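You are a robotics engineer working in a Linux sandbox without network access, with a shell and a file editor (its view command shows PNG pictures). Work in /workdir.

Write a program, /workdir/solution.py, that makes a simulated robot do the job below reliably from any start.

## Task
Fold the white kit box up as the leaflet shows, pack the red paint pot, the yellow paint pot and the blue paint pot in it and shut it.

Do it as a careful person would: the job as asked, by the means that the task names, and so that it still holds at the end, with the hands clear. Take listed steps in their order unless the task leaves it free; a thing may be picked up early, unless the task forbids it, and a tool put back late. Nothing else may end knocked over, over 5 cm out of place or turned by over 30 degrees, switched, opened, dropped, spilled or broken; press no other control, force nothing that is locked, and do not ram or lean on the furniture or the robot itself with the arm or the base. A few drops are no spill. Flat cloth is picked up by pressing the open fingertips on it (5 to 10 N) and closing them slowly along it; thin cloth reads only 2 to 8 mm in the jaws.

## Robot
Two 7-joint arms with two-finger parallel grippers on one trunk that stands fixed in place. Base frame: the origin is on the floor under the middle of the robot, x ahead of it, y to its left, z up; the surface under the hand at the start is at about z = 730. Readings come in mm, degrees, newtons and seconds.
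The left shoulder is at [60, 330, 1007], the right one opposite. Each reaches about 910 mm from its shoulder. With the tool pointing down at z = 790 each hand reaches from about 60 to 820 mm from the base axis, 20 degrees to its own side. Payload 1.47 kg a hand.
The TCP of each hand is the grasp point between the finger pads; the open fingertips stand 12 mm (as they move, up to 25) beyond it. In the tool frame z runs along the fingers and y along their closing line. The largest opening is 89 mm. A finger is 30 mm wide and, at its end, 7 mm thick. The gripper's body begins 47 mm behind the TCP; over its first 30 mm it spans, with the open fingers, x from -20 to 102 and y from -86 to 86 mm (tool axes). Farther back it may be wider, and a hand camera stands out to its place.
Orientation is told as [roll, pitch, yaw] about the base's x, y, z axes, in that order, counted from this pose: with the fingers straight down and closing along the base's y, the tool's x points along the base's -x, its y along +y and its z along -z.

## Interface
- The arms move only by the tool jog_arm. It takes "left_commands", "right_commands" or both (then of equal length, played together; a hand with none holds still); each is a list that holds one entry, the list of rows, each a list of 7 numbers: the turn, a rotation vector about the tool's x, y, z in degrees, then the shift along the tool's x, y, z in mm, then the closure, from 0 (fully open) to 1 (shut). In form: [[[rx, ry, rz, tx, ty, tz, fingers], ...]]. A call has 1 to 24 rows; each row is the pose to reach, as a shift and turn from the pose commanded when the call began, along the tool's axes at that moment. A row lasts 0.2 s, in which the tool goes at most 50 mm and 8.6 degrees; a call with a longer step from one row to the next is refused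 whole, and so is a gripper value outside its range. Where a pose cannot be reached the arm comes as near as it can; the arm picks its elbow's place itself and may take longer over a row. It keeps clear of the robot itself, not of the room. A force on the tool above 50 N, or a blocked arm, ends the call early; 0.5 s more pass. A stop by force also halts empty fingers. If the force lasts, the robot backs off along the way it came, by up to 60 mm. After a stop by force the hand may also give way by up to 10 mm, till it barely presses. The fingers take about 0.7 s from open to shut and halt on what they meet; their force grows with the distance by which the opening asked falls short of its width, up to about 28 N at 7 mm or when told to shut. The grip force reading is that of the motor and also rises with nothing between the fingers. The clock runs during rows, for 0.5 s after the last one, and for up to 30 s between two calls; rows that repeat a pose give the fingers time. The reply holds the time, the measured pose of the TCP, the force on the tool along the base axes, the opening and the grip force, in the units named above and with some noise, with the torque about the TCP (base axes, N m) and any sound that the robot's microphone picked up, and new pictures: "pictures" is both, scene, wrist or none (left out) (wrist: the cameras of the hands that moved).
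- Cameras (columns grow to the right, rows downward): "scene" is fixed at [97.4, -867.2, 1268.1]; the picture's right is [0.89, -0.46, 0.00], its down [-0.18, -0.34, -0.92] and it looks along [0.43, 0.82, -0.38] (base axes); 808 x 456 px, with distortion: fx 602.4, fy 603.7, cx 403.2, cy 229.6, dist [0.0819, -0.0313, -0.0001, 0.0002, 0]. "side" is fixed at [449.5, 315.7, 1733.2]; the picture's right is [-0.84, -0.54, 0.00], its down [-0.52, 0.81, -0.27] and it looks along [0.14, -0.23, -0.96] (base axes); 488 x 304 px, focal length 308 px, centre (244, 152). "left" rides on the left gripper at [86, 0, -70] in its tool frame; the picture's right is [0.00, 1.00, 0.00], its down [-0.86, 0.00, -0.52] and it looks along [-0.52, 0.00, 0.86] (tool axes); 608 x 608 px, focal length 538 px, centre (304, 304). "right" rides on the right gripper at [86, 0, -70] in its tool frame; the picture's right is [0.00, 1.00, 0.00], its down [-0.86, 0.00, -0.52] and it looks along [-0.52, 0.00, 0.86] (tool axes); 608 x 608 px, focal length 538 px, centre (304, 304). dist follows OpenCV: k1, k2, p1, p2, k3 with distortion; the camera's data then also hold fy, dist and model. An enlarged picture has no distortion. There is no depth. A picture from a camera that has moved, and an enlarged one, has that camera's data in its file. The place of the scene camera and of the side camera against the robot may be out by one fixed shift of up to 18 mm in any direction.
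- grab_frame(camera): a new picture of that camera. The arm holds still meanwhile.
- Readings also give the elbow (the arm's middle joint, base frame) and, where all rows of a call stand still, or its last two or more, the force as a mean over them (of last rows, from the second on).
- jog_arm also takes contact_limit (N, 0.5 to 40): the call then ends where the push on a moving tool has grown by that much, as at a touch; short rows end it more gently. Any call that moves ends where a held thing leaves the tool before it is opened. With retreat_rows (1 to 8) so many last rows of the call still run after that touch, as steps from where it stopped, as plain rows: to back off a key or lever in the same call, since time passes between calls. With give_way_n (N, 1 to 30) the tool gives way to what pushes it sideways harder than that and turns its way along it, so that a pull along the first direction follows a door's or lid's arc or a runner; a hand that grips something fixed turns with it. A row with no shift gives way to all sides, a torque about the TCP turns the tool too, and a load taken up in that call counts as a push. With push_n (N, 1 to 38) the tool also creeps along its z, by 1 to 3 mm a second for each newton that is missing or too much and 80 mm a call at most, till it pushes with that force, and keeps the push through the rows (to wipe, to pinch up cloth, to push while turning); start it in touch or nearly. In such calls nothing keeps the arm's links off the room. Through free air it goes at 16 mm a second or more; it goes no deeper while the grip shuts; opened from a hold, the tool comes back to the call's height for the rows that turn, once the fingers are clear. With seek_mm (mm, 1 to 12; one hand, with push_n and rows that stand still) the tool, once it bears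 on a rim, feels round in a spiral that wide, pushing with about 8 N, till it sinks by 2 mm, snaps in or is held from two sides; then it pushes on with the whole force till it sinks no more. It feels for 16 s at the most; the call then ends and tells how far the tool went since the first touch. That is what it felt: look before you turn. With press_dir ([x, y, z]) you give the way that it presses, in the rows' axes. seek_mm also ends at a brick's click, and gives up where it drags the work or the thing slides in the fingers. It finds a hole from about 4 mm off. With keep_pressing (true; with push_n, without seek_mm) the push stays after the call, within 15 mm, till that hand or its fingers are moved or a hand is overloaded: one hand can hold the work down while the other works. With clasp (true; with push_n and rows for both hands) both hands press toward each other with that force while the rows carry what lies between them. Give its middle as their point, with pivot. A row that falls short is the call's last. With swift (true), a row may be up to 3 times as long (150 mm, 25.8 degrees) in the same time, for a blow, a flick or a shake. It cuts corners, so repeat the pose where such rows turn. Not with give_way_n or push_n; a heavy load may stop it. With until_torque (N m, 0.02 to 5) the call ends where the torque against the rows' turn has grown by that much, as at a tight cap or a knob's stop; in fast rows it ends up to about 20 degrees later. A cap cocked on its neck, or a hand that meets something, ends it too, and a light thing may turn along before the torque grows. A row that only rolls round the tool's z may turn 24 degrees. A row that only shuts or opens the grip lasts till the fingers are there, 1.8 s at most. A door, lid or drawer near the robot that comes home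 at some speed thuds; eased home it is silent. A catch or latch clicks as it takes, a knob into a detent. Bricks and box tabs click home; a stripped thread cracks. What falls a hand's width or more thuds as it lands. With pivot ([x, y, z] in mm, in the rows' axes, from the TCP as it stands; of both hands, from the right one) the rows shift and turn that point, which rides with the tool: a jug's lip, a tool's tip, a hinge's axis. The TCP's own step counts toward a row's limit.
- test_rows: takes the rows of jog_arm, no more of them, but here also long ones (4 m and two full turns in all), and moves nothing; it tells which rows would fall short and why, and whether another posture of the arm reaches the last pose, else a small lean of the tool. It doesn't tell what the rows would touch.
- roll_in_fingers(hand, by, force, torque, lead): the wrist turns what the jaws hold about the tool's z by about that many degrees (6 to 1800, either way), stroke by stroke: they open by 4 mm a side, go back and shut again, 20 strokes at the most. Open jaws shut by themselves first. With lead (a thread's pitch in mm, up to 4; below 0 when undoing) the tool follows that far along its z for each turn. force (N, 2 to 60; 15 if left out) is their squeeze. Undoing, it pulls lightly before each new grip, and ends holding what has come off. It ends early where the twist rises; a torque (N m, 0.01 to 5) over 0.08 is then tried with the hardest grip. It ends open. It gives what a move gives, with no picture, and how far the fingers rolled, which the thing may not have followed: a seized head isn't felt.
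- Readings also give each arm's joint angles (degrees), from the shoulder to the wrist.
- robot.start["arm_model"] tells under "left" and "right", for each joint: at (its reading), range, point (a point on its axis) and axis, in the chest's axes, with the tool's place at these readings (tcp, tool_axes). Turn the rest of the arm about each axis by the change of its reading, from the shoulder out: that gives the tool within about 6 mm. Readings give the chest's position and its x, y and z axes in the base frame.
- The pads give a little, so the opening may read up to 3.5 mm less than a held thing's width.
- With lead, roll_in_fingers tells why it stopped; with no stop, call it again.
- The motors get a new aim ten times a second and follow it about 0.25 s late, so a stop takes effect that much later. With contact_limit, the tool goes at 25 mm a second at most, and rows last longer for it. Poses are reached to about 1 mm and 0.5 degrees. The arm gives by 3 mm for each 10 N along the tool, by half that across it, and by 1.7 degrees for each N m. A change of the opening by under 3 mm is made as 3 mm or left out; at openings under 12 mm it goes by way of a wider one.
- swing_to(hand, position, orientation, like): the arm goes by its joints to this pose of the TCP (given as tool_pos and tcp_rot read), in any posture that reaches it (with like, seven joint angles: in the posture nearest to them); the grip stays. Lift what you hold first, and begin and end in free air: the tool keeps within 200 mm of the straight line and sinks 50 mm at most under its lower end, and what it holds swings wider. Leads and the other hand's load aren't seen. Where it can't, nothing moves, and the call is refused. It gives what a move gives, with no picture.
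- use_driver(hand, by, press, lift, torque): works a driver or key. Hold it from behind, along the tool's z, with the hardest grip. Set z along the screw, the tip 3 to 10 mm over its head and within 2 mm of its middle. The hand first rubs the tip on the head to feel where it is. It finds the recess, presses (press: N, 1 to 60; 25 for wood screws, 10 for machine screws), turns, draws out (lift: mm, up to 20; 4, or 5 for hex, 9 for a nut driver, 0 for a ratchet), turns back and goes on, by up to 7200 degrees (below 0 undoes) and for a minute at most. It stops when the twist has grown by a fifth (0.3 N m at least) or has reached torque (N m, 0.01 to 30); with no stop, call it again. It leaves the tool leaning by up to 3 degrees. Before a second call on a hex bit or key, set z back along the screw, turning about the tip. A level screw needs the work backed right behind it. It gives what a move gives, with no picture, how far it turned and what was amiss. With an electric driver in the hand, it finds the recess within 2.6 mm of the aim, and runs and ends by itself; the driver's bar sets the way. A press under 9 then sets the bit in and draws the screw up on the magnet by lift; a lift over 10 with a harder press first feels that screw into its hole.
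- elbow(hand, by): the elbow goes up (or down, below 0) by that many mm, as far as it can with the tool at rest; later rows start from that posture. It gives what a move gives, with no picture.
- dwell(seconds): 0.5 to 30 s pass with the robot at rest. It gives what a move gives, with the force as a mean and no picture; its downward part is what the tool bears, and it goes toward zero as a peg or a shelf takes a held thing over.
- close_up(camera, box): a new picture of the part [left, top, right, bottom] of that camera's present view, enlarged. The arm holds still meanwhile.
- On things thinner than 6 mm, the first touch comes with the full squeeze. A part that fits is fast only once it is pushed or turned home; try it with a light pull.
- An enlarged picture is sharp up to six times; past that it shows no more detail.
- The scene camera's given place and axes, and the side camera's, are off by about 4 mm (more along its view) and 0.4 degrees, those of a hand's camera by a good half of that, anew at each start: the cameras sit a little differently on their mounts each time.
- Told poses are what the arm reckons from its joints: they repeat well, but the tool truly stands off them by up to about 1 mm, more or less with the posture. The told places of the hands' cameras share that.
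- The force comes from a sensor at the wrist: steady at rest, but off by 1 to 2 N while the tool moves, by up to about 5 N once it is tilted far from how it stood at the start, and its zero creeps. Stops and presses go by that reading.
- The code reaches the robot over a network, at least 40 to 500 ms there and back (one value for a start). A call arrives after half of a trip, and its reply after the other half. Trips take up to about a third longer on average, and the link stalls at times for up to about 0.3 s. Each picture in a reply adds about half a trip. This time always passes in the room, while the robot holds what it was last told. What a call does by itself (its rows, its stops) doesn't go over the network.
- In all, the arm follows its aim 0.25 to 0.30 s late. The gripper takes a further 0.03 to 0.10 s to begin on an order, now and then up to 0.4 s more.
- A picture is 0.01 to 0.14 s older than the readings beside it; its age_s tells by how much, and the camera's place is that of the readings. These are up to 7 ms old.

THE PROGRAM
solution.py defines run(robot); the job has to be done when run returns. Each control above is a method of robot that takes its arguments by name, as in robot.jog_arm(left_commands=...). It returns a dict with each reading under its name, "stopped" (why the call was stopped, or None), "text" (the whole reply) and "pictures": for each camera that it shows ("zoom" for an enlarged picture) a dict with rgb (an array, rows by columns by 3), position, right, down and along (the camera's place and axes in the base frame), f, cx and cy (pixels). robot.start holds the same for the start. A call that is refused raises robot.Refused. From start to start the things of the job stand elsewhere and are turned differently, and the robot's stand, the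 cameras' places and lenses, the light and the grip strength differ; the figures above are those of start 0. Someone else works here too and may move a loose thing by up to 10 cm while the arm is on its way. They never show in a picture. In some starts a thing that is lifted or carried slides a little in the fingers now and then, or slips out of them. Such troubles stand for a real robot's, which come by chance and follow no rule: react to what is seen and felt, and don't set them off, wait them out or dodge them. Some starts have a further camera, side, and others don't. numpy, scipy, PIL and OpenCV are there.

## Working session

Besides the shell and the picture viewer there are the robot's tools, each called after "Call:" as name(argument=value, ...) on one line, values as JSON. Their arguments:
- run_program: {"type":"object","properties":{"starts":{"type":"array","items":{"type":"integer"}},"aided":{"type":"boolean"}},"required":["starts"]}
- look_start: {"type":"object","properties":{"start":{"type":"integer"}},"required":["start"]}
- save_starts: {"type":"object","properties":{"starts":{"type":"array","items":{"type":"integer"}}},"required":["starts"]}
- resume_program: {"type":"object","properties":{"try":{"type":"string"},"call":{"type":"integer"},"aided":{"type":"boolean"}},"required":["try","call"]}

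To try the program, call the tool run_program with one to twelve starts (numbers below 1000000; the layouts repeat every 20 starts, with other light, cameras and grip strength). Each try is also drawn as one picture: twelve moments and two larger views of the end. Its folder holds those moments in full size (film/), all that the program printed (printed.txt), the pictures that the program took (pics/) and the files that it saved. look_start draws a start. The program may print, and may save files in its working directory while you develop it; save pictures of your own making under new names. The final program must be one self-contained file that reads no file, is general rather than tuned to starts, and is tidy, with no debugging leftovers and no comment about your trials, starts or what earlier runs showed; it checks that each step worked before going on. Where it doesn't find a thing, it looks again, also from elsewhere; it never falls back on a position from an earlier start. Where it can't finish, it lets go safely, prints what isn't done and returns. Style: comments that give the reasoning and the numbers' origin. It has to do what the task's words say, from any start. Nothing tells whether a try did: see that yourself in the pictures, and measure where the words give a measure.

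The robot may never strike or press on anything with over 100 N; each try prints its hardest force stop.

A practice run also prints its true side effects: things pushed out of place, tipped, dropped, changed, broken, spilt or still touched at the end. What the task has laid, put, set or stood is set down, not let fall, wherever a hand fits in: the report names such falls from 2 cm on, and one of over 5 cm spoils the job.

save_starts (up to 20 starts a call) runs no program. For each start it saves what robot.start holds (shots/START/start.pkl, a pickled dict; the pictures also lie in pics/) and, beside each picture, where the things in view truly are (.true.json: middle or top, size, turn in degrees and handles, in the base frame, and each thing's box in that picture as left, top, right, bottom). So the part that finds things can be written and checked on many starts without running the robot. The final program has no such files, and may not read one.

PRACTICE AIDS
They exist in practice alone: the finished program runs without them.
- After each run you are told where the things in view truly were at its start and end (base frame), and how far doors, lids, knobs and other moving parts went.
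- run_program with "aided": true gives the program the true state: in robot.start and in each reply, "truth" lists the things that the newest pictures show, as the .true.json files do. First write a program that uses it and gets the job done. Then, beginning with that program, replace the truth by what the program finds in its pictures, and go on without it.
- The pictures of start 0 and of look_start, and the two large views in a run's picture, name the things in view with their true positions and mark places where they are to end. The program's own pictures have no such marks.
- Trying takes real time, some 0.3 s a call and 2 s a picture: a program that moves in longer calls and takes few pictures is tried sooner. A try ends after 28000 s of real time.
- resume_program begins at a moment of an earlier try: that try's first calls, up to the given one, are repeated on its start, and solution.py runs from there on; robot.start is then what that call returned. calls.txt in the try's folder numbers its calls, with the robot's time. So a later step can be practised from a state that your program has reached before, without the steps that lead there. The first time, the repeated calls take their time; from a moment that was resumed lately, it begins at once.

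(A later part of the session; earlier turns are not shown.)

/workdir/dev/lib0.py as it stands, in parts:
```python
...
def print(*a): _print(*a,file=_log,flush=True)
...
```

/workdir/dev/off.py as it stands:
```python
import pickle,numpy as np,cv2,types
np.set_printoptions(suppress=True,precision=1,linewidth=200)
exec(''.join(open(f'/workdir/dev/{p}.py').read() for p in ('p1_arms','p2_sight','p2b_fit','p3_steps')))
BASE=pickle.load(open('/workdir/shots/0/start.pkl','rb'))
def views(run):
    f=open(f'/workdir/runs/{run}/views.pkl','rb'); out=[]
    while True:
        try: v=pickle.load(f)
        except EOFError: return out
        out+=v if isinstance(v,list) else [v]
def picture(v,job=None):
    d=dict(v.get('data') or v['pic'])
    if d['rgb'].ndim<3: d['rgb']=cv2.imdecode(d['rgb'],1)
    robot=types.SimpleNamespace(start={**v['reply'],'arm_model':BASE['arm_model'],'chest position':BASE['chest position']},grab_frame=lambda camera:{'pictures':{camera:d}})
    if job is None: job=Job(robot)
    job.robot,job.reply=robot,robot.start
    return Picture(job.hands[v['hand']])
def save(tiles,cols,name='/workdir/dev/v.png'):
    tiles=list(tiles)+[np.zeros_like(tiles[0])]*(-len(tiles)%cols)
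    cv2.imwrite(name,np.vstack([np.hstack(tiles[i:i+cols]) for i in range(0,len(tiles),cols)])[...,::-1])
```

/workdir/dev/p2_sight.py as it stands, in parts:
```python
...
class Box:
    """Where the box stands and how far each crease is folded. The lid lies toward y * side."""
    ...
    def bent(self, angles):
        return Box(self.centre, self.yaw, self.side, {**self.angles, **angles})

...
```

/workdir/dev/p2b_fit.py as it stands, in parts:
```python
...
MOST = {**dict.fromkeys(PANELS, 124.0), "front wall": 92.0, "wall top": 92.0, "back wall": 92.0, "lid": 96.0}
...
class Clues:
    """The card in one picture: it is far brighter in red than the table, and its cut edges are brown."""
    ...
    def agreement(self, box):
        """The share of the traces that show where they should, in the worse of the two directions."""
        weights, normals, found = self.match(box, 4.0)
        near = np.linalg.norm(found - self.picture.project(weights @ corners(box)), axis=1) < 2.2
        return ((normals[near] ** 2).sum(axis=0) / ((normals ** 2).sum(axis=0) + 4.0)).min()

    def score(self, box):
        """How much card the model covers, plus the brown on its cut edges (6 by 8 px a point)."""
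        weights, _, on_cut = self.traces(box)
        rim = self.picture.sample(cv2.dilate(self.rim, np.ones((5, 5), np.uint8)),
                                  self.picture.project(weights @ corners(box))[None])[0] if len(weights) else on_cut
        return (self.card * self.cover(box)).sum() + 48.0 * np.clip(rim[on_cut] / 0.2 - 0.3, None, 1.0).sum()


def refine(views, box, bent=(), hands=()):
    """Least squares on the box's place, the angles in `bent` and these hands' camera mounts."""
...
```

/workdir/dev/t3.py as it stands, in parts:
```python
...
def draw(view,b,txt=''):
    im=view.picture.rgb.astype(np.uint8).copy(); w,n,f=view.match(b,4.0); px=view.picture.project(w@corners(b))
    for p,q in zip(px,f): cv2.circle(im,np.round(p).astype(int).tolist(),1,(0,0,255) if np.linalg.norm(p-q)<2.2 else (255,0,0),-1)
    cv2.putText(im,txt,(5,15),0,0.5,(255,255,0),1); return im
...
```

```bash
cd /workdir; sed -n '/^ 233 r/,/^ 256/p' runs/053_*/log.txt | grep -v LOOK | sed -E 's/ q \[[^]]*\]//; s/_fgo<//' | cut -c1-130; cd dev; python3 - <<'E'
from t3 import *
V=views('053_start57'); T=[]
for v in V:
    if v['call'] in (243,258,260):
        p=picture(v); p.hand.mount=v['mount']; view=Clues(p); tr=Box(*v['true']); pr=Box(*v['prior'])
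        print(v['call'],v['bent'],{k:round(a) for k,a in pr.angles.items() if a},view.agreement(tr),view.agreement(refine([view],tr)))
        T.append(draw(view,tr))
save(T,3)
E
```

```text
 233 r go_under [  32.7 -174.1   31.6] F [ 0.3 -0.8 -0.5] w 0.0  16.0 3.3 32.0 88.8 84.9
 234 r roll_over [ 33.  -67.1  74.1] F [-0.3 -4.   3. ] w 44.0  90.9 8.7 44.9 97.4 93.7
FAULT in roll_over 8 of 17
 235 r roll_over [ 32.8 -62.6  44.4] F [ 1.5 -0.7  3.3] w 60.0  90.7 13.2 75.0 94.1 92.2
TROUBLE injected
 236 r unpinch [ 32.  -63.2  42.1] F [-0.8 -0.7  0.7] w 84.8 
 237 r unpinch [ 32.4 -62.7 113.9] F [ 0.5 -0.9  0.3] w 85.1 
 238 r unpinch [ 32.4 -62.8 113.2] F [-0.1  0.4 -0.6] w 84.8 
 239 l unpress [ 1.5 49.4 18. ] F [ 0.4 -0.4 -0.1] w 0.0 
 240 l let_go [-0.1 84.7 78.8] F [ 0.3 -0.5  0. ] w 0.0 
STEP 8 fold and lock the front wall call 240 t 514.6
 241 r watch [  -1.1 -140.3  282.5] F [ 0.4 -0.1 -0.3] w 88.0 
 242 l approach [ 1.4 60.1 85. ] F [ 0.3 -0.2  0.1] w 0.0 
 244 l hold [ 1.7 50.  10.3] F [ 0.4 -0.3  0. ] w 0.0 
 245 l press [ 1.8 50.   4.9] F [-0.8 -0.6  3.3] w 0.0 
 246 l press [ 1.6 50.2  3.8] F [ 2.3  3.2 27.1] w 0.0 
 249 r roll_over [ 32.7 -67.9  67.4] F [ 1.1 -1.5 -1.5] w 56.3  86.2 -0.3 28.0 89.1 88.8
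 250 r roll_over [ 33.3 -76.7  27.3] F [ 4.3  0.1 -0.4] w 47.2  79.2 6.3 71.3 89.0 87.2
TROUBLE the inner wall does not go down
 251 r unpinch [ 32.3 -76.2  28.2] F [2.4 0.3 1.9] w 72.0 
 252 r unpinch [ 32.8 -77.1  98.8] F [-0.1 -0.2 -0.5] w 72.0 
 253 r unpinch [ 32.8 -76.9  98.7] F [ 0.  -0.4 -0.1] w 72.3 
 254 l unpress [ 1.5 49.3 18.2] F [ 0.2 -0.5 -0.1] w 0.0 
 255 l let_go [-0.4 84.2 78.8] F [ 0.  -0.5  0. ] w 0.0 
STEP 8 fold and lock the front wall call 255 t 550.8
 256 r watch [  -1.5 -140.6  282.5] F [ 0.4 -0.3 -0.5] w 87.2 
243 {'front wall': 50.0, 'wall top': 35.0, 'inner wall': 75.0} {'front wall': 8, 'wall top': 30, 'near side': 85, 'near back ear': 85, 'near front ear': 89, 'far side': 82, 'far back ear': 86, 'far front ear': 85} 0.9096642912554224 0.9356653497893829
258 {'front wall': 50.0, 'wall top': 35.0, 'inner wall': 75.0} {'front wall': 41, 'wall top': 12, 'inner wall': 39, 'near side': 85, 'near back ear': 85, 'near front ear': 89, 'far side': 82, 'far back ear': 86, 'far front ear': 85} 0.9357330725520819 0.935342529557913
260 {'front wall': 50.0, 'wall top': 35.0, 'inner wall': 75.0} {'front wall': 41, 'wall top': 12, 'inner wall': 39, 'near side': 85, 'near back ear': 85, 'near front ear': 89, 'far side': 82, 'far back ear': 86, 'far front ear': 85} 0.9391379676633732 0.9386602188057787
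```

View /workdir/dev/v.png

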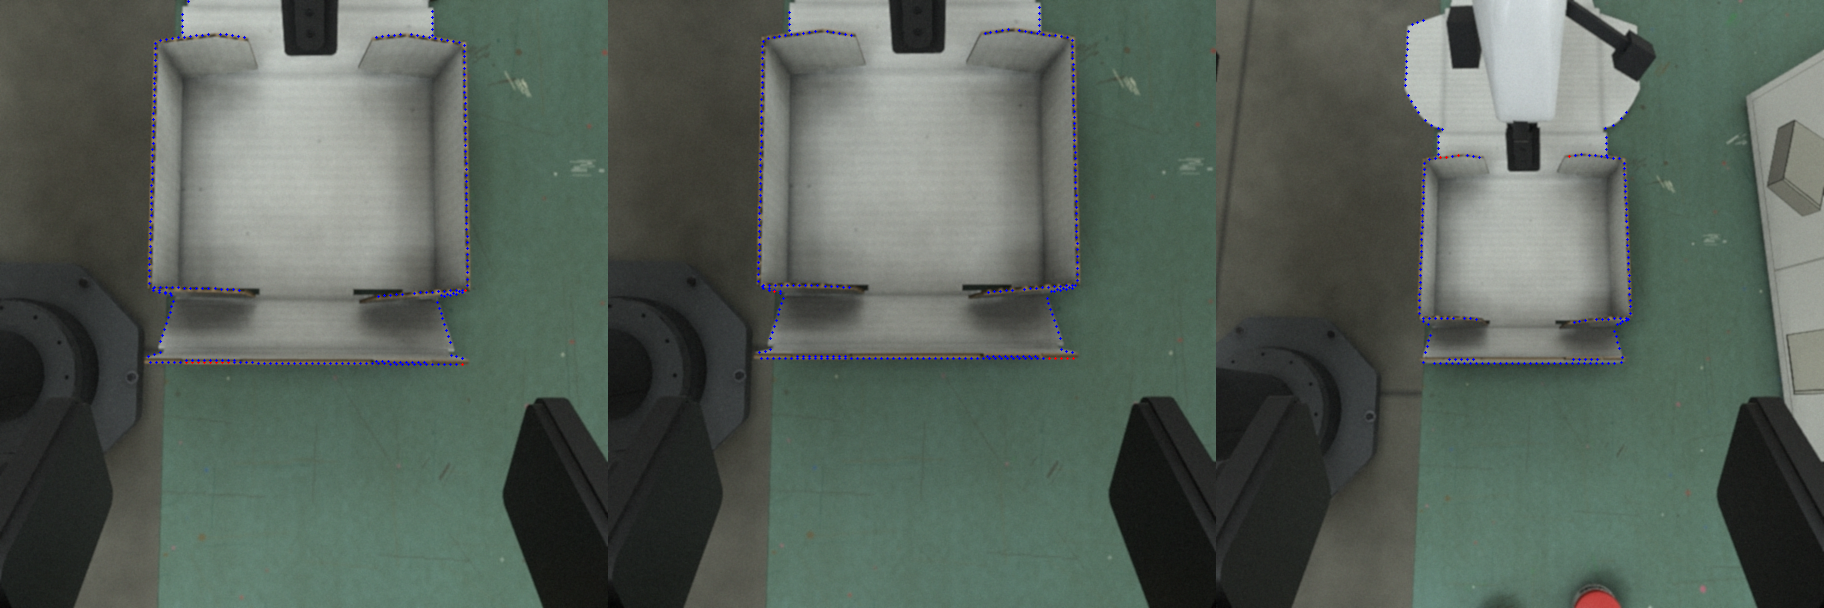

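```bash
cd /workdir/dev; cat > t16.py <<'E'
from t3 import *
V=views('053_start57')
F=('front wall','wall top','inner wall')
def sh(b,view): return f"{b.centre} {b.yaw:.1f} {[round(b.angles[k]) for k in F]} sc {view.score(b):.0f} ag {view.agreement(b):.2f}"
for v in V:
    if v['call'] in (188,209,224,243,258,260):
        p=picture(v); p.hand.mount=v['mount']; view=Clues(p); tr=Box(*v['true']); before=Box(*v['prior']); unsure=v['bent']
        print(v['call'],'true',sh(tr,view))
        fit=refine([view],before.bent(unsure)); print('  ',sh(fit,view))
        fit = max(fit, fit.bent(before.angles), key=view.score); print('  ',sh(fit,view))
        for name in unsure:
            best = max((fit.bent({name: angle}) for angle in np.arange(0.0, MOST[name], 3.0)), key=view.score)
            if view.score(best) > view.score(fit) + 100.0: fit = best
        print('  ',sh(fit,view)); fit = refine([view], fit, list(unsure)); print('  ',sh(fit,view))
E
python3 t16.py | tail -15
```

```text
243 true [559. 187.] 0.3 [48, 2, 37] sc 53930 ag 0.91
   [559.1 186.2] 0.4 [50, 35, 75] sc 51939 ag 0.22
   [559.1 186.2] 0.4 [50, 35, 75] sc 51939 ag 0.22
   [559.1 186.2] 0.4 [90, 87, 75] sc 54084 ag 0.37
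   [559.3 186.4] 0.4 [92, 87, 75] sc 54313 ag 0.39
258 true [559. 188.] 0.8 [49, 2, 37] sc 53676 ag 0.94
   [559.9 179.2] 1.4 [50, 35, 75] sc 48277 ag 0.45
   [559.9 179.2] 1.4 [50, 35, 75] sc 48277 ag 0.45
   [559.9 179.2] 1.4 [57, 90, 75] sc 49423 ag 0.08
   [560.2 188.2] 1.0 [34, 85, 69] sc 52827 ag 0.46
260 true [559. 188.] 0.8 [49, 2, 37] sc 28724 ag 0.94
   [558.3 183.3] 0.7 [50, 35, 75] sc 26713 ag 0.59
   [558.3 183.3] 0.7 [50, 35, 75] sc 26713 ag 0.59
   [558.3 183.3] 0.7 [90, 35, 75] sc 27514 ag 0.01
   [559.4 188.3] 1.0 [92, 35, 75] sc 29254 ag 0.38
```

```bash
cd /workdir && wc -l dev/p*.py && cat dev/p3_steps.py
```

```text
  246 dev/p1_arms.py
  250 dev/p2_sight.py
  205 dev/p2b_fit.py
  946 dev/p3_steps.py
 1647 total
# ------------------------------------------------------------------------- looking, holding, sliding

class Job:
    """The robot and what it knows of the table."""

    def __init__(self, robot):
        self.robot, self.reply = robot, robot.start
        self.hands = {name: Hand(self, name) for name in ("left", "right")}
        self.box = self.table = None
        self.pots, self.lids = {}, {}       # by colour: the spot under each pot, the way its lid faces
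        self.unsure = {}        # creases worked since the last look, and the angles expected of them
        self.clicks = 0         # heard since the front wall was last raised

    def call(self, control, **arguments):
        try:
            self.reply = getattr(self.robot, control)(**arguments)
        except self.robot.Refused as refusal:
            raise Trouble(f"{control} was refused: {refusal}") from refusal
        self.clicks += self.reply["text"].count("click")
        return self.reply

    def place(self, side):
        return Place(self, self.box.centre, self.box.yaw, side)

    def box_is_at(self, box):
        """Pots that stand in the box have gone along with it."""
        self.pots.update({colour: box.points([self.box.local(pot)])[0]
                          for colour, pot in self.pots.items() if in_box(self, pot)})
        self.box = box


def overlook(job, side, spot=None):
    """A picture from high over one hand's half of the table; it covers 700 mm square."""
    place = Place(job, spot or (530.0, 300.0 if side > 0 else -180.0), 0.0, side)
    place.worker.face(place.origin, place.tool(90, SIGHT_SLANT), 620.0)
    return Picture(place.worker)


def watch(place, from_afar=False):
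    """The working hand looks at the box from its own side, clear of the other hand."""
    if from_afar:
        place.worker.face(place.point(0, 215), place.tool(90, 52), 430.0)
    else:
        place.worker.face(place.point(0, 92), place.tool(90, 35), 400.0)


def look(job, hand):
    """Find the box anew, and measure the creases that have been worked. Returns how far it has gone."""
    before = job.box
    box = fit_box(Picture(hand), before, job.unsure)
    if box is None:
        place = job.place(hand.side)
        hand.face(place.point(0, 60), place.tool(90, 42), 580.0)
        box = fit_box(Picture(hand), before, {**before.angles, **job.unsure})
    if box is None:
        raise Trouble("the box is not to be seen")
    job.box_is_at(box)
    job.unsure = {}
    return box.distance(before)


def approach(job, side, hover, from_afar=False):
    """Bring the holding hand to hover(place); the other sees that the box is still there then."""
    place = job.place(side)
    watch(place, from_afar)
    place.holder.travel(*hover(place))
    if look(job, place.worker) > 20.0:
        raise Trouble("the box has been moved")
    return job.place(side)


def hold(job, side, u, v, newtons, against=(0, 0)):
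    """Pin the card to the table at (u, v) with the shut fingers, leaning away from the other hand.

    The finger is also braced against a push that will come from that direction, which doubles
    what friction holds."""
    def hover(place):
        # The 2 degrees keep the tip from landing dead flat, which jolts.
        axes = place.holder.lean_to_reach([place.point(u, v), place.point(u, v - 10, 90)], place.tool(180, -30, -2))
        return place.point(u, v - 10, 85), axes, 0.0

    place = approach(job, side, hover, from_afar=v > LID_V)
    hand = place.holder
    low = CARD + HALF_WIDE * abs(hand.axes[2, 0]) + HALF_THICK * abs(hand.axes[2, 1])
    if hand.go([(place.point(u, v, low + 4), hand.axes, 0.0)], touch=6.0):
        raise Trouble("something is in the holding hand's way")
    # An arm that is 40 mm from its aim counts as blocked.
    newtons = min(newtons, 29.0 / np.linalg.norm(hand.give() @ UP))
    hand.press(newtons * UP - 0.22 * newtons * (against[0] * place.u + against[1] * place.v))
    if look(job, place.worker) > 20.0:
        raise Trouble("the box has been moved")
    return job.place(side)


def release(hand):
    hand.unpress()
    hand.shift(75.0 * UP)


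def pinch(job, side, spot, tool, least):
    """The holding hand takes a standing wall between its pads; `least` is what that must read."""
    place = approach(job, side, lambda at: (at.point(*spot) + 65.0 * UP, at.tool(tool[0]), 32.0), from_afar=True)
    hand = place.holder
    hand.go([(place.point(*spot) + 45.0 * UP, place.tool(*tool), 32.0)])
    if hand.go([(place.point(*spot), hand.axes, 32.0)], touch=5.0):
        raise Trouble("the fingers have landed on the wall")
    hand.grip(0.0, to_carry=True)
    if not least < hand.read("width") < least + 9.0:
        raise Trouble("the fingers have missed the wall")
    return place


def pinch_front(job):
    """From the robot's side, which leaves the room over the box to the lid."""
    return pinch(job, job.box.side, (-15, -83, 31), (180, 0, -45), 5.0)


def unpinch(hand, width=30.0):
    """Leaning and turning in one move can flip the wrist, so the hand then comes upright."""
    hand.grip(width)
    hand.shift(72.0 * UP)
    upright = turn(UP, hand.lean_and_yaw(hand.axes)[1]) @ DOWN_POSE
    hand.go([(hand.aim(), hand.lean_to_reach([hand.aim()], upright), width)])


def way_to(box, centre):
    """The box's poses, 16 mm apart, on its way to stand square at that spot."""
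    goal = box.moved(centre, 0.0)
    return [box.moved(box.centre + share * (goal.centre - box.centre), (1 - share) * box.yaw)
            for share in np.linspace(0.0, 1.0, int(box.distance(goal) / 16.0) + 2)]


def slide(job, take_hold, centre):
    """Slide the box over the table, by a wall, to stand square at that spot."""
    for _ in range(3):
        if job.box.distance(job.box.moved(centre, 0.0)) < 18.0:
            return
        place = take_hold(job)
        hand, way = place.holder, way_to(job.box, centre)
        turns = [turn(UP, box.yaw - job.box.yaw) for box in way]
        hand.go([(np.append(box.centre, TABLE) + rotation @ (hand.aim() - place.origin), rotation @ hand.axes, 0.0)
                 for box, rotation in zip(way, turns)])
        job.box_is_at(way[-1])
        job.unsure = {name: job.box.angles[name] for name in ("near side", "far side")}
        unpinch(hand)
        watch(job.place(place.side), from_afar=True)
        look(job, place.worker)
    raise Trouble("the box does not follow the hand")


def stations(job):
    """Where the box is to stand for its walls, and where for its lid.

    Along x: with its base just on the table, no nearer than the elbows can fold (430), and with
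    200 mm free behind it for a hand. Along y: so that an upright hand, which reaches 690 mm,
    gets behind the far side and the far wing, and the other hand across to hold the card."""
    x = max(job.table.edge + 115.0, min(430.0, job.table.back - 200.0))
    aside = np.sqrt(max(690.0 ** 2 - (x + 105.0) ** 2, 100.0 ** 2))
    return (x, 190.0), (x, 30.0 if job.box.side > 0 else min(190.0, aside - 62.0))


# ----------------------------------------------------------------------------------------- folding

class Edge:
    """The shut fingers, narrow side first, at the cut edge of a flap that lies on the table.

    `a` counts from the crease out to the fingers' leading face. Only this side bites on the edge:
    the pads and the fingers' backs slope, and ride up over it."""

    def __init__(self, hand, crease, out, length, axes):
        self.hand, self.crease, self.out, self.length = hand, crease, out, length
        self.across = np.cross(UP, out)
        # A corner leads: a tip that lies flat on the table chatters as it slides, up to a force stop.
        self.axes = turn(self.across, -1.2) @ turn(out, 4.0) @ axes
        self.floor, self.free = 0.0, hand.force()

    def at(self, a, z, bias=0.0):
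        return self.crease + self.out * (a + HALF_WIDE) + UP * z + bias, self.axes, 0.0

    def where(self):
        tip = self.hand.tip() - self.crease
        return tip @ self.out - HALF_WIDE, tip[2]

    def push(self):
        return (self.hand.force() - self.free) @ self.out

    def lower(self, a, z):
        """Go down to that height, gently since a quick landing jolts. Returns the height aimed at:
        close to its shoulder, the arm stands up to 4 mm off its aim."""
        self.hand.go([self.at(a, z + 8)], 20, settle=2)
        self.free = self.hand.force()
        z -= self.where()[1] - (z + 8)
        self.hand.go([self.at(a, z + over) for over in (5, 3, 2, 1, 0)], settle=1)
        return z

    def feel_floor(self):
        """The card is 2.7 mm thick and the arm true to 1 mm, so the height is taken by touch."""
        a = self.length - 2 * HALF_WIDE - 8.0
        self.hand.travel(*self.at(a, 90))
        self.lower(a, 0.5)
        self.floor = self.where()[1] - CARD
        self.hand.go([self.at(a, 10), self.at(self.length + 8, 10)], 20)

    def load(self, edge, z, newtons):
        """Go down beside the edge and push on it. Returns where it is and how far the arm yields."""
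        hand = self.hand
        hand.go([self.at(edge - 1.5, self.lower(edge + 8, z))], 4.0, settle=1)
        for _ in range(7):
            if self.push() > newtons - 1.8:
                return self.where()[0], hand.aim() - hand.tip()
            if self.push() < 2.0:
                hand.shift(-3.0 * self.out, settle=1)
            else:
                drag = (hand.force() - self.free) @ self.across * self.across
                hand.shift(-hand.give() @ (1.1 * (newtons - self.push()) * self.out - drag), 3.0, settle=1)
        raise Trouble("the fingers do not find the card's edge")

    def prise(self, aside):
        """Lift a short flap to 50 degrees. Returns how far its crease is from where it was seen.

        An unbroken crease resists with 5 N at the edge, and friction there is about 0.45: with
        15 N of push the edge rides up on the fingertip. It slips off near 20 degrees, but then
        stays far enough up for the finger's side to bear on it."""
        hand, length, edge, crease = self.hand, self.length, self.length, self.crease
        for newtons in (15.0, 17.0, 19.0):
            self.crease = crease
            edge, bias = self.load(edge, self.floor - 0.6, newtons)
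            give = hand.give()
            hand.go([self.at(edge - length * (1 - cos(t)), self.floor + length * sin(t),
                             bias - give @ (newtons * (cos(t) - 1) * self.out + (newtons * sin(t) - min(0.26 * t, 5.0)) * UP))
                     for t in np.linspace(0, 34, 8)[1:]])
            hand.go([self.at(edge + 8, 0.4 * length), self.at(edge + 8, 9, aside)], 10)
            self.crease = crease + aside
            edge, bias = self.load(edge - 1, self.floor + 1, newtons - 7)
            offset = edge - length * cos(9.6)
            hand.go([self.at(offset + length * cos(t), self.floor + 1 + length * (sin(t) - sin(6)), bias)
                     for t in np.linspace(6, 50, 9)[1:]], settle=1)
            if self.push() > 2.0:
                return offset
            hand.go([self.at(edge + 9, self.where()[1] + 3), self.at(edge + 9, 9)], 15)
        raise Trouble("the flap slips off the fingers")

    def sweep(self, offset, start, angle, seconds):
        """Carry a raised flap on to that angle, let the crease relax there, and leave it."""
        radius, give = 0.79 * self.length, self.hand.give()

        def on(t):
            bias = -3.5 * give @ (sin(t) * self.out - cos(t) * UP)      # a broken crease resists with 3.5 N
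            if t < 90:      # the finger's side bears on the edge; from upright on, its tip on the face
                return self.at(offset + self.length * cos(t) + CARD / 2 * sin(t),
                               min(radius, self.length * sin(t) - 7), bias)
            return self.at(offset + radius * cos(t) + CARD / 2 * sin(t), radius * sin(t) + CARD / 2 * (1 - cos(t)), bias)

        self.hand.go([on(t) for t in np.linspace(start, angle, 12)], settle=1)
        self.hand.job.call("dwell", seconds=seconds)
        self.hand.go([on(t) for t in np.linspace(angle, 70, 6)[1:]] + [self.at(offset + 0.6 * self.length, 95)], 25)


# name: where the card is held, where the crease is worked, how far the fingers step along it once
# the flap is up (away from the holder, or toward the middle), the way the flap points, its length,
# the tool's yaw (camera over the card, save where the holder is), the angle to bend it to, the
# seconds to keep it there, and the least angle at which it has to stay.
# The sides can go no farther, since their ears then meet the card; they stay at 84. The wings stay
# at 95 and so slip into the box. The flap stays at 55: the lid has no catch, and only a flap that
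# springs against the front wall keeps it down.
FLAPS = {
    "near side": ((10, -55), (-SIDE_U, 5), 35, (-1, 0), 53.0, 180, 146, 8.0, 76),
    "far side": ((-30, -55), (SIDE_U, 5), 35, (1, 0), 53.0, 0, 146, 8.0, 76),
    "flap": ((0, 195), (0, FLAP_V), 0, (0, 1), 45.7, 270, 100, 0.5, 44),
    "far wing": ((-35, 195), (WING_U, 268), -12, (1, 0), 44.6, 0, 166, 3.0, 88),
    "near wing": ((35, 195), (-WING_U, 268), -12, (-1, 0), 44.6, 180, 166, 3.0, 88),
}


def fold_flap(job, name):
    """Stand up a side, a wing or the lid's flap."""
    held, crease, aside, out, length, yaw, angle, seconds, least = FLAPS[name]
    on_lid = held[1] > LID_V
    # The left hand works the sides, unless the elbow would have to fold to less than 230 mm.
    cramped = np.linalg.norm(job.box.points([(-175.0, 0.0)])[0, :2] - job.hands["left"].shoulder[:2]) < 230.0
    side = job.box.side if on_lid else -1 if cramped and name == "near side" else 1
    place = hold(job, side, *held, 33.0, out)
    for _ in range(3):
        edge = Edge(place.worker, place.point(*crease), out[0] * place.u + out[1] * place.v, length, place.tool(yaw))
        start, job.unsure = job.box.angles[name], {name: least + 7.0}
        if start < 35.0:
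            edge.feel_floor()
            edge.sweep(edge.prise(aside * place.v), 60.0, angle, seconds)
        elif start < least:
            edge.crease = edge.crease + aside * place.v
            place.worker.travel(*edge.at(length * cos(start) + 12, 90))
            place.worker.go([edge.at(length * cos(start) + 12, length * sin(start) - 14)], 20)
            edge.sweep(0.0, start, angle + 3.0, seconds + 2.0)
        watch(place, on_lid)
        look(job, place.worker)
        if job.box.angles[name] >= least:
            return release(place.holder)
        place = job.place(side)
    raise Trouble(f"the {name} stays at {job.box.angles[name]:.0f} degrees")


def fingertip(axes):
    """The corners of the shut fingers' lowest 20 mm, from their tip."""
    sections = ((HALF_WIDE, HALF_THICK, 0), (HALF_WIDE, HALF_THICK, 20), (8, 12.5, 8.5), (8, 12.5, 20))
    return np.array([(x * wide, y * thick, -up) for wide, thick, up in sections for x in (1, -1) for y in (1, -1)]) @ axes.T
< truncated lines 312-634 >
...pot that is out of the way and within easy reach, with room for the
    fingers all round, and for a hand that lies low that far `outward`."""
    room = room_round(job, colour) - 10.0
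    room = np.min([clearance(1 - work_area(job)), clearance(job.table.bare)]
                  + [np.roll(room, -hand.side * step, axis=1) for step in range(int(outward / CELL) + 1)], axis=0)
    reach = np.linalg.norm((PLAN - hand.shoulder)[..., :2], axis=2)
    cost = (np.linalg.norm(PLAN - job.pots[colour], axis=2) + 50.0 * np.maximum(55.0 - room, 0.0)
            + 5.0 * np.maximum(reach - 680.0, 0.0) + 5.0 * np.maximum(300.0 - reach, 0.0))
    return PLAN[np.unravel_index(cost.argmin(), cost.shape)]


def move_pot(job, hand, colour, spot, over, first, last):
    """Take a pot with the tool's axes `first`, lift it by `over` and set it down there with `last`."""
    pick_pot(job, hand, colour, first)
    hand.shift(over * UP, 20)
    hand.go([(pot_grip(spot, last) + over * UP, last, hand.width)])
    set_down(hand, spot)
    job.pots[colour] = spot


def clear_way(job):
    """Set aside the pots that stand in the way of the folding."""
    for _ in range(7):
        loose = [colour for colour in POTS if not in_box(job, job.pots[colour])]
        overlook(job, 1)
        find_pots(job, loose)
        from_work = clearance(1 - work_area(job))
        in_way = [colour for colour in loose if at_cells(from_work, job.pots[colour]) < POT_RADIUS + 10.0]
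        if not in_way:
            return
        colour = in_way[0]
        hand = pot_hand(job, colour)
        hover_over(job, hand, colour)
        spot = spare_spot(job, hand, colour)
        move_pot(job, hand, colour, spot, POT_HIGH + 10.0, pot_tool(job, hand, colour), over_spot(hand, spot))
    raise Trouble("there is no room for the pots")


def stand_up(job, hand, colour):
    """Hover over a pot. If a slip has left it on its side or its lid, turn it upright first.

    The hand can lean from -12 degrees, where its camera just clears the walls, to 65, where its
    back nears the table. That is enough for a quarter turn, since the pot tips over at 57."""
    for _ in range(6):
        hover_over(job, hand, colour)
        pot, lid = job.pots[colour], job.lids[colour]
        if lid[2] > 0.0:
            return
        spot, place = spare_spot(job, hand, colour, 110.0), Place(job, pot, 0.0, hand.side)
        if np.linalg.norm(spot - pot) > 25.0 or abs(lid @ place.u) > 0.2:
            move_pot(job, hand, colour, spot, OVER_WALLS, pot_tool(job, hand, colour), over_spot(hand, spot, 90.0))
        else:
            leans = (65, -12) if lid @ place.v > 0.5 else (-12, 65)
            move_pot(job, hand, colour, pot, 25.0, *(place.tool(90, lean) for lean in leans))
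    raise Trouble(f"the {colour} pot does not stand upright")


def in_box(job, pot):
    """Whether a pot stands where the wings (5 mm in from the sides) and the flap will miss it."""
    u, v = job.box.local(pot)
    return job.box.angles["front wall"] > 80.0 and abs(u) < 60.0 and -38.0 < v < 52.0


def packed(job, colour):
    return in_box(job, job.pots[colour]) and job.lids[colour][2] > 0.0


def free_spot(job, colour):
    """The first spot in the box with room for a pot and for the fingers before and behind it."""
    others = np.array([job.box.local(job.pots[other]) for other in POTS if other != colour])

    def room(spot):
        across, along = np.abs(others - spot).T
        return min(np.hypot(across, np.maximum(along - 20.0, 0.0)).min(), 2 * POT_RADIUS + 4.0)

    return max(POT_SPOTS, key=room)


def pack(job, colour):
    """Set a pot into the box and see it stand there."""
    hand = pot_hand(job, colour)
    watch(job.place(-hand.side), from_afar=True)
    stand_up(job, hand, colour)
    if packed(job, colour):
        return
    pick_pot(job, hand, colour, pot_tool(job, hand, colour))
    spot = [free_spot(job, colour)]
    hand.shift(OVER_WALLS * UP, 20)
    for _ in range(3):
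        goal = job.box.points(spot)[0] + CARD * UP
        axes = hand.lean_to_reach([goal, goal + 100.0 * UP], turn(UP, job.box.yaw) @ DOWN_POSE)
        hand.go([(pot_grip(goal, axes) + OVER_WALLS * UP, axes, hand.width)], 45.0)
        if look(job, job.place(-hand.side).worker) < 6.0:
            break
    set_down(hand, job.box.points(spot)[0] + CARD * UP)
    if colour not in see_pots(job, Picture(hand)) or not packed(job, colour):
        raise Trouble(f"the {colour} pot does not stand in the box")


def count_pots(job):
    """See all three pots in the box at once, before the lid hides them."""
    place = job.place(job.box.side)
    for _ in range(3):
        watch(job.place(-place.side), from_afar=True)
        watch(place)
        look(job, place.worker)
        seen = see_pots(job, Picture(place.worker))
        missing = [colour for colour in POTS if colour not in seen or not packed(job, colour)]
        if not missing:
            return
        find_pots(job, missing)
        pack(job, missing[0])
    raise Trouble(f"the {missing[0]} pot is not in the box")


# ----------------------------------------------------------------------------------------- the lid

def on_lid(wall, lid, r, flap=0.0, s=0.0):
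    """(v, z) of a point on the outside of the lid, r from its crease, or s on along its flap,
    and the outward normal there; wall, lid and flap are the three creases' angles."""
    point = np.array([WALL_V, CARD / 2])
    for length, t in ((WALL_HIGH, wall), (r, wall + lid), (s, wall + lid + flap)):
        point = point + length * np.array([cos(t), sin(t)])
    normal = np.array([sin(t), -cos(t)])
    return point + CARD / 2 * normal, normal


def upper_finger(place, point, normal, lean, width, bias=0.0):
    """The pose at which the upper finger of a hand that leans along v touches that point."""
    up = np.array([-np.sign(lean) * cos(lean), abs(sin(lean))])
    pad = point if up @ normal > 0 else point - HALF_THICK * up
    return place.point(0, *(pad - up * width / 2)) + bias, place.tool(180, lean, -2), width


def raise_lid(job):
    """Break the lid's two creases, so that it stays off the table and a hand can get under it.

    One hand tips the box by its front wall, the other slips under the lid and carries it over."""
    place = pinch_front(job)
    hand, holder, job.unsure = place.worker, place.holder, {"back wall": 37.0, "lid": 12.0}
    wedge, level = place.tool(180, 37, -2), (holder.aim(), holder.axes, 0.0)
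    hand.travel(place.point(0, 365, 100), wedge, 0.0)
    hand.go([(place.point(0, 365, 10), wedge, 0.0)])
    pivot, tip = place.point(0, -WALL_V - CARD / 2), turn(place.u, 9.0 * place.side)
    holder.go([(pivot + tip @ (level[0] - pivot), tip @ level[1], 0.0)], 2, settle=1)
    hand.go([(place.point(0, 305, 10), wedge, 0.0), (place.point(0, 285, 35), wedge, 0.0)], 20)
    holder.go([level], 2, settle=1)

    def under(wall, lid):
        return upper_finger(place, *on_lid(wall, lid, 143.0), 37, 0.0)

    hand.go([under(wall, 0) for wall in range(20, 91, 10)] + [under(90, lid) for lid in (10, 20, 30, 36)], 20, settle=1)
    hand.go([under(90, 20)] + [under(wall, 0) for wall in (90, 75, 60, 45, 30)] + [(place.point(0, 310, 110), wedge, 0.0)])
    hand.go([(place.point(0, 370, 130), wedge, 0.0)])
    holder.grip(18.0)
    holder.shift(-9.0 * UP, 5, settle=1)
    press_wall(holder)                          # each pinch has squeezed the wall top up by 3 degrees
    watch(place, from_afar=True)
    look(job, hand)
    if job.box.angles["back wall"] + job.box.angles["lid"] < 30.0:
        raise Trouble("the lid has not come up")


def shut_lid(job):
    """One hand brings the lid over; the other backs the front wall and tucks the flap in."""
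    side = job.box.side
    if job.box.angles["back wall"] + job.box.angles["lid"] < 30.0:
        raise_lid(job)

    def before_wall(at, v, z):
        return upper_finger(at, np.array([v, z]), np.array([-1.0, 0.0]), -52, 40.0)

    place = approach(job, side, lambda at: before_wall(at, -125, 130), from_afar=True)
    hand, tucker, job.unsure = place.worker, place.holder, {"back wall": 88.0, "lid": 93.0}
    job.box = job.box.bent({"back wall": 55.0, "lid": 56.0, "flap": 70.0})      # should the lid spring back
    backing = before_wall(place, -88.5, 46)
    tucker.go([before_wall(place, -120, 46), backing], 25)

    # Open by 62 mm, the upper finger carries the lid while the lower one backs the back wall.
    def astride(wall, lid, r, lean=31.0, newtons=0.0):
        return upper_finger(place, *on_lid(wall, lid, r), lean, 62.0, -newtons * hand.give() @ UP)

    def bearing(lid, newtons):
        run = on_lid(90, lid, 57.0)[0] - [88.3, 47.0]       # from the lower finger on the back wall
        return astride(90, lid, 57.0, np.degrees(np.arctan2(run[1], -run[0])), newtons)

    def tuck(lid, flap, s, newtons):
        point, normal = on_lid(90, lid, LID_LONG, flap, s)
        return upper_finger(place, point, normal, -52, 40.0, -newtons * tucker.give() @ place.axes @ [0, *normal])

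    first = astride(25, 10, 130)
    hand.travel(first[0] + 70.0 * place.v + 30.0 * UP, first[1], 62.0)
    hand.go([first] + [astride(wall, 15, 130) for wall in (35, 50, 60, 70, 80, 90)]
            + [astride(90, lid, r) for lid, r in ((25, 125), (35, 115), (45, 95), (53, 75), (60, 60), (66, 57))], 15, settle=1)
    # Bent to 110 degrees, the flap's edge clears the double wall; its push then draws the lid down.
    tucker.go([before_wall(place, -125, 50), before_wall(place, -130, 110), tuck(66, 45, 32, 0)], 20, settle=1)
    for part in (((66, 58, 32, 0), (66, 70, 32, 2)), ((66, 80, 31, 3.5), (67, 90, 30, 5)),
                 ((68, 100, 29, 5.5), (69, 110, 28, 6)), ((73, 110, 28, 6), (76, 110, 28, 6), (77.5, 109, 27.5, 6))):
        tucker.go([tuck(*point) for point in part], 6, settle=1)
    hand.go([bearing(72, 3.0), bearing(79, 3.0)], 5, settle=1)
    tucker.shift(-20.0 * place.v, 5, settle=1)
    tucker.go([before_wall(place, -110, 46), backing], 12)
    hand.go([bearing(83, 4.0), bearing(87, 5.0), bearing(91, 6.0), bearing(92, 10.0)], 3, settle=1)
    job.call("dwell", seconds=12.0)             # the lid's crease relaxes while it is held
    hand.shift(10.0 * UP + 3.0 * place.v, 3)
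    hand.shift(60.0 * UP, 20)
    tucker.shift(-40.0 * place.v + 30.0 * UP)
    watch(place, from_afar=True)
    # Seen slantwise from a corner, a lid that has risen stands out against the table.
    tucker.face(place.point(0, 0, 30), job.place(-side).tool(45, 48, -12), 360.0)
    look(job, tucker)
    if job.box.angles["back wall"] + job.box.angles["lid"] < 175.0:
        raise Trouble("the lid does not stay down")


# ----------------------------------------------------------------------------------------- the job

def raise_arms(job):
    """Start both arms from one posture, elbow up and the last joint mid-range."""
    for side in (1, -1):
        place = Place(job, (500.0, 330.0 if side > 0 else -200.0), 0.0, side)
        rotation = Rotation.from_matrix(place.tool(90, SIGHT_SLANT) @ DOWN_POSE).as_euler("xyz", degrees=True)
        job.call("swing_to", hand=place.worker.name, position=place.point(0, 0, 450).tolist(),
                 orientation=rotation.tolist(), like=[0.0, 0.0, 0.0, 90.0, 0.0, 80.0, -90.0])
        place.worker.sync()


def survey(job):
    """Find the blank, the pots and the table's bounds, and learn how the cameras sit."""
    for left, right in ((None, None), ((480.0, 160.0), None), (None, (500.0, 30.0))):
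        pictures = [overlook(job, 1, left), overlook(job, -1, right)]
        job.box = find_blank(pictures)
        if job.box:
            break
    else:
        raise Trouble("the blank is not to be seen")
    calibrate(job, pictures)
    find_pots(job)
    job.table = TableTop(pictures, job.box, job.pots)


def calibrate(job, pictures):
    """A camera's error turns with the hand and the blank does not: two yaws tell them apart."""
    pictures = list(pictures)
    for side in (1, -1):
        place = job.place(side)
        watch(place)
        pictures.append(Picture(place.worker))
        place.worker.face(place.point(0, 92), place.tool(180, 12, -SIGHT_SLANT), 400.0)
        pictures.append(Picture(place.worker))
        overlook(job, side)
    job.box = fit_mounts(pictures, job.box)


def let_go(job):
    """Take all load off, set a held pot back where it was, and lift the hands clear, the holding one last."""
    for hand in sorted(job.hands.values(), key=lambda hand: (hand.unloaded is not None, -hand.width)):
        try:
            hand.unpress()
            colour, hand.pot = hand.pot, None
            if colour and holds_pot(hand):
                hand.shift((TABLE + OVER_WALLS + 15.0 - hand.aim()[2]) * UP)
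                set_down(hand, job.pots[colour])
            if hand.aim()[2] < TABLE + 85.0 and hand.read("width") > 1.5:
                unpinch(hand, min(hand.read("width") + 25.0, OPENING))
            elif hand.aim()[2] < TABLE + 85.0:
                hand.shift(-70.0 * hand.axes[:, 2], 10)
        except Trouble as trouble:
            print(f"While letting go, {trouble}.")


def pinch_side(job):
    return pinch(job, -1, (-98, 0, 20), (270,), 0.5)


def at_station(station, step, *arguments):
    """The step, done with the box at that station; if it stands elsewhere, it is slid there."""
    def placed(job):
        centre = stations(job)[station]
        if job.box.distance(job.box.moved(centre, 0.0)) > 30.0:
            clear_way(job)
            slide(job, (pinch_side, pinch_front)[station], centre)
        step(job, *arguments)
    return placed


STEPS = [
    ("bring the arms up", raise_arms),
    ("find the things", survey),
    ("clear the way", clear_way),
    ("fold up the near side", lambda job: fold_flap(job, "near side")),
    ("fold up the far side", at_station(0, fold_flap, "far side")),
    ("fold in the back ears", at_station(0, fold_ears, "back")),
    ("fold in the front ears", at_station(0, fold_ears, "front")),
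    ("keep the way clear", clear_way),
    ("fold and lock the front wall", at_station(0, fold_front)),
    ("fold up the lid's flap", at_station(1, fold_flap, "flap")),
    ("fold up the far wing", at_station(1, fold_flap, "far wing")),
    ("fold up the near wing", at_station(1, fold_flap, "near wing")),
    *((f"pack the {colour} pot", lambda job, colour=colour: pack(job, colour)) for colour in POTS),
    ("count the pots", count_pots),
    ("shut the lid", at_station(1, shut_lid)),
]


def run(robot):
    job = Job(robot)
    for number, (what, step) in enumerate(STEPS):
        for _ in range(3):
            try:
                step(job)
                break
            except Trouble as trouble:
                print(f"Could not {what}: {trouble}.")
                let_go(job)
        else:
            print("Not done: " + ", ".join(what for what, _ in STEPS[number:]) + ".")
            return
    print("The box is folded, packed and shut.")
```

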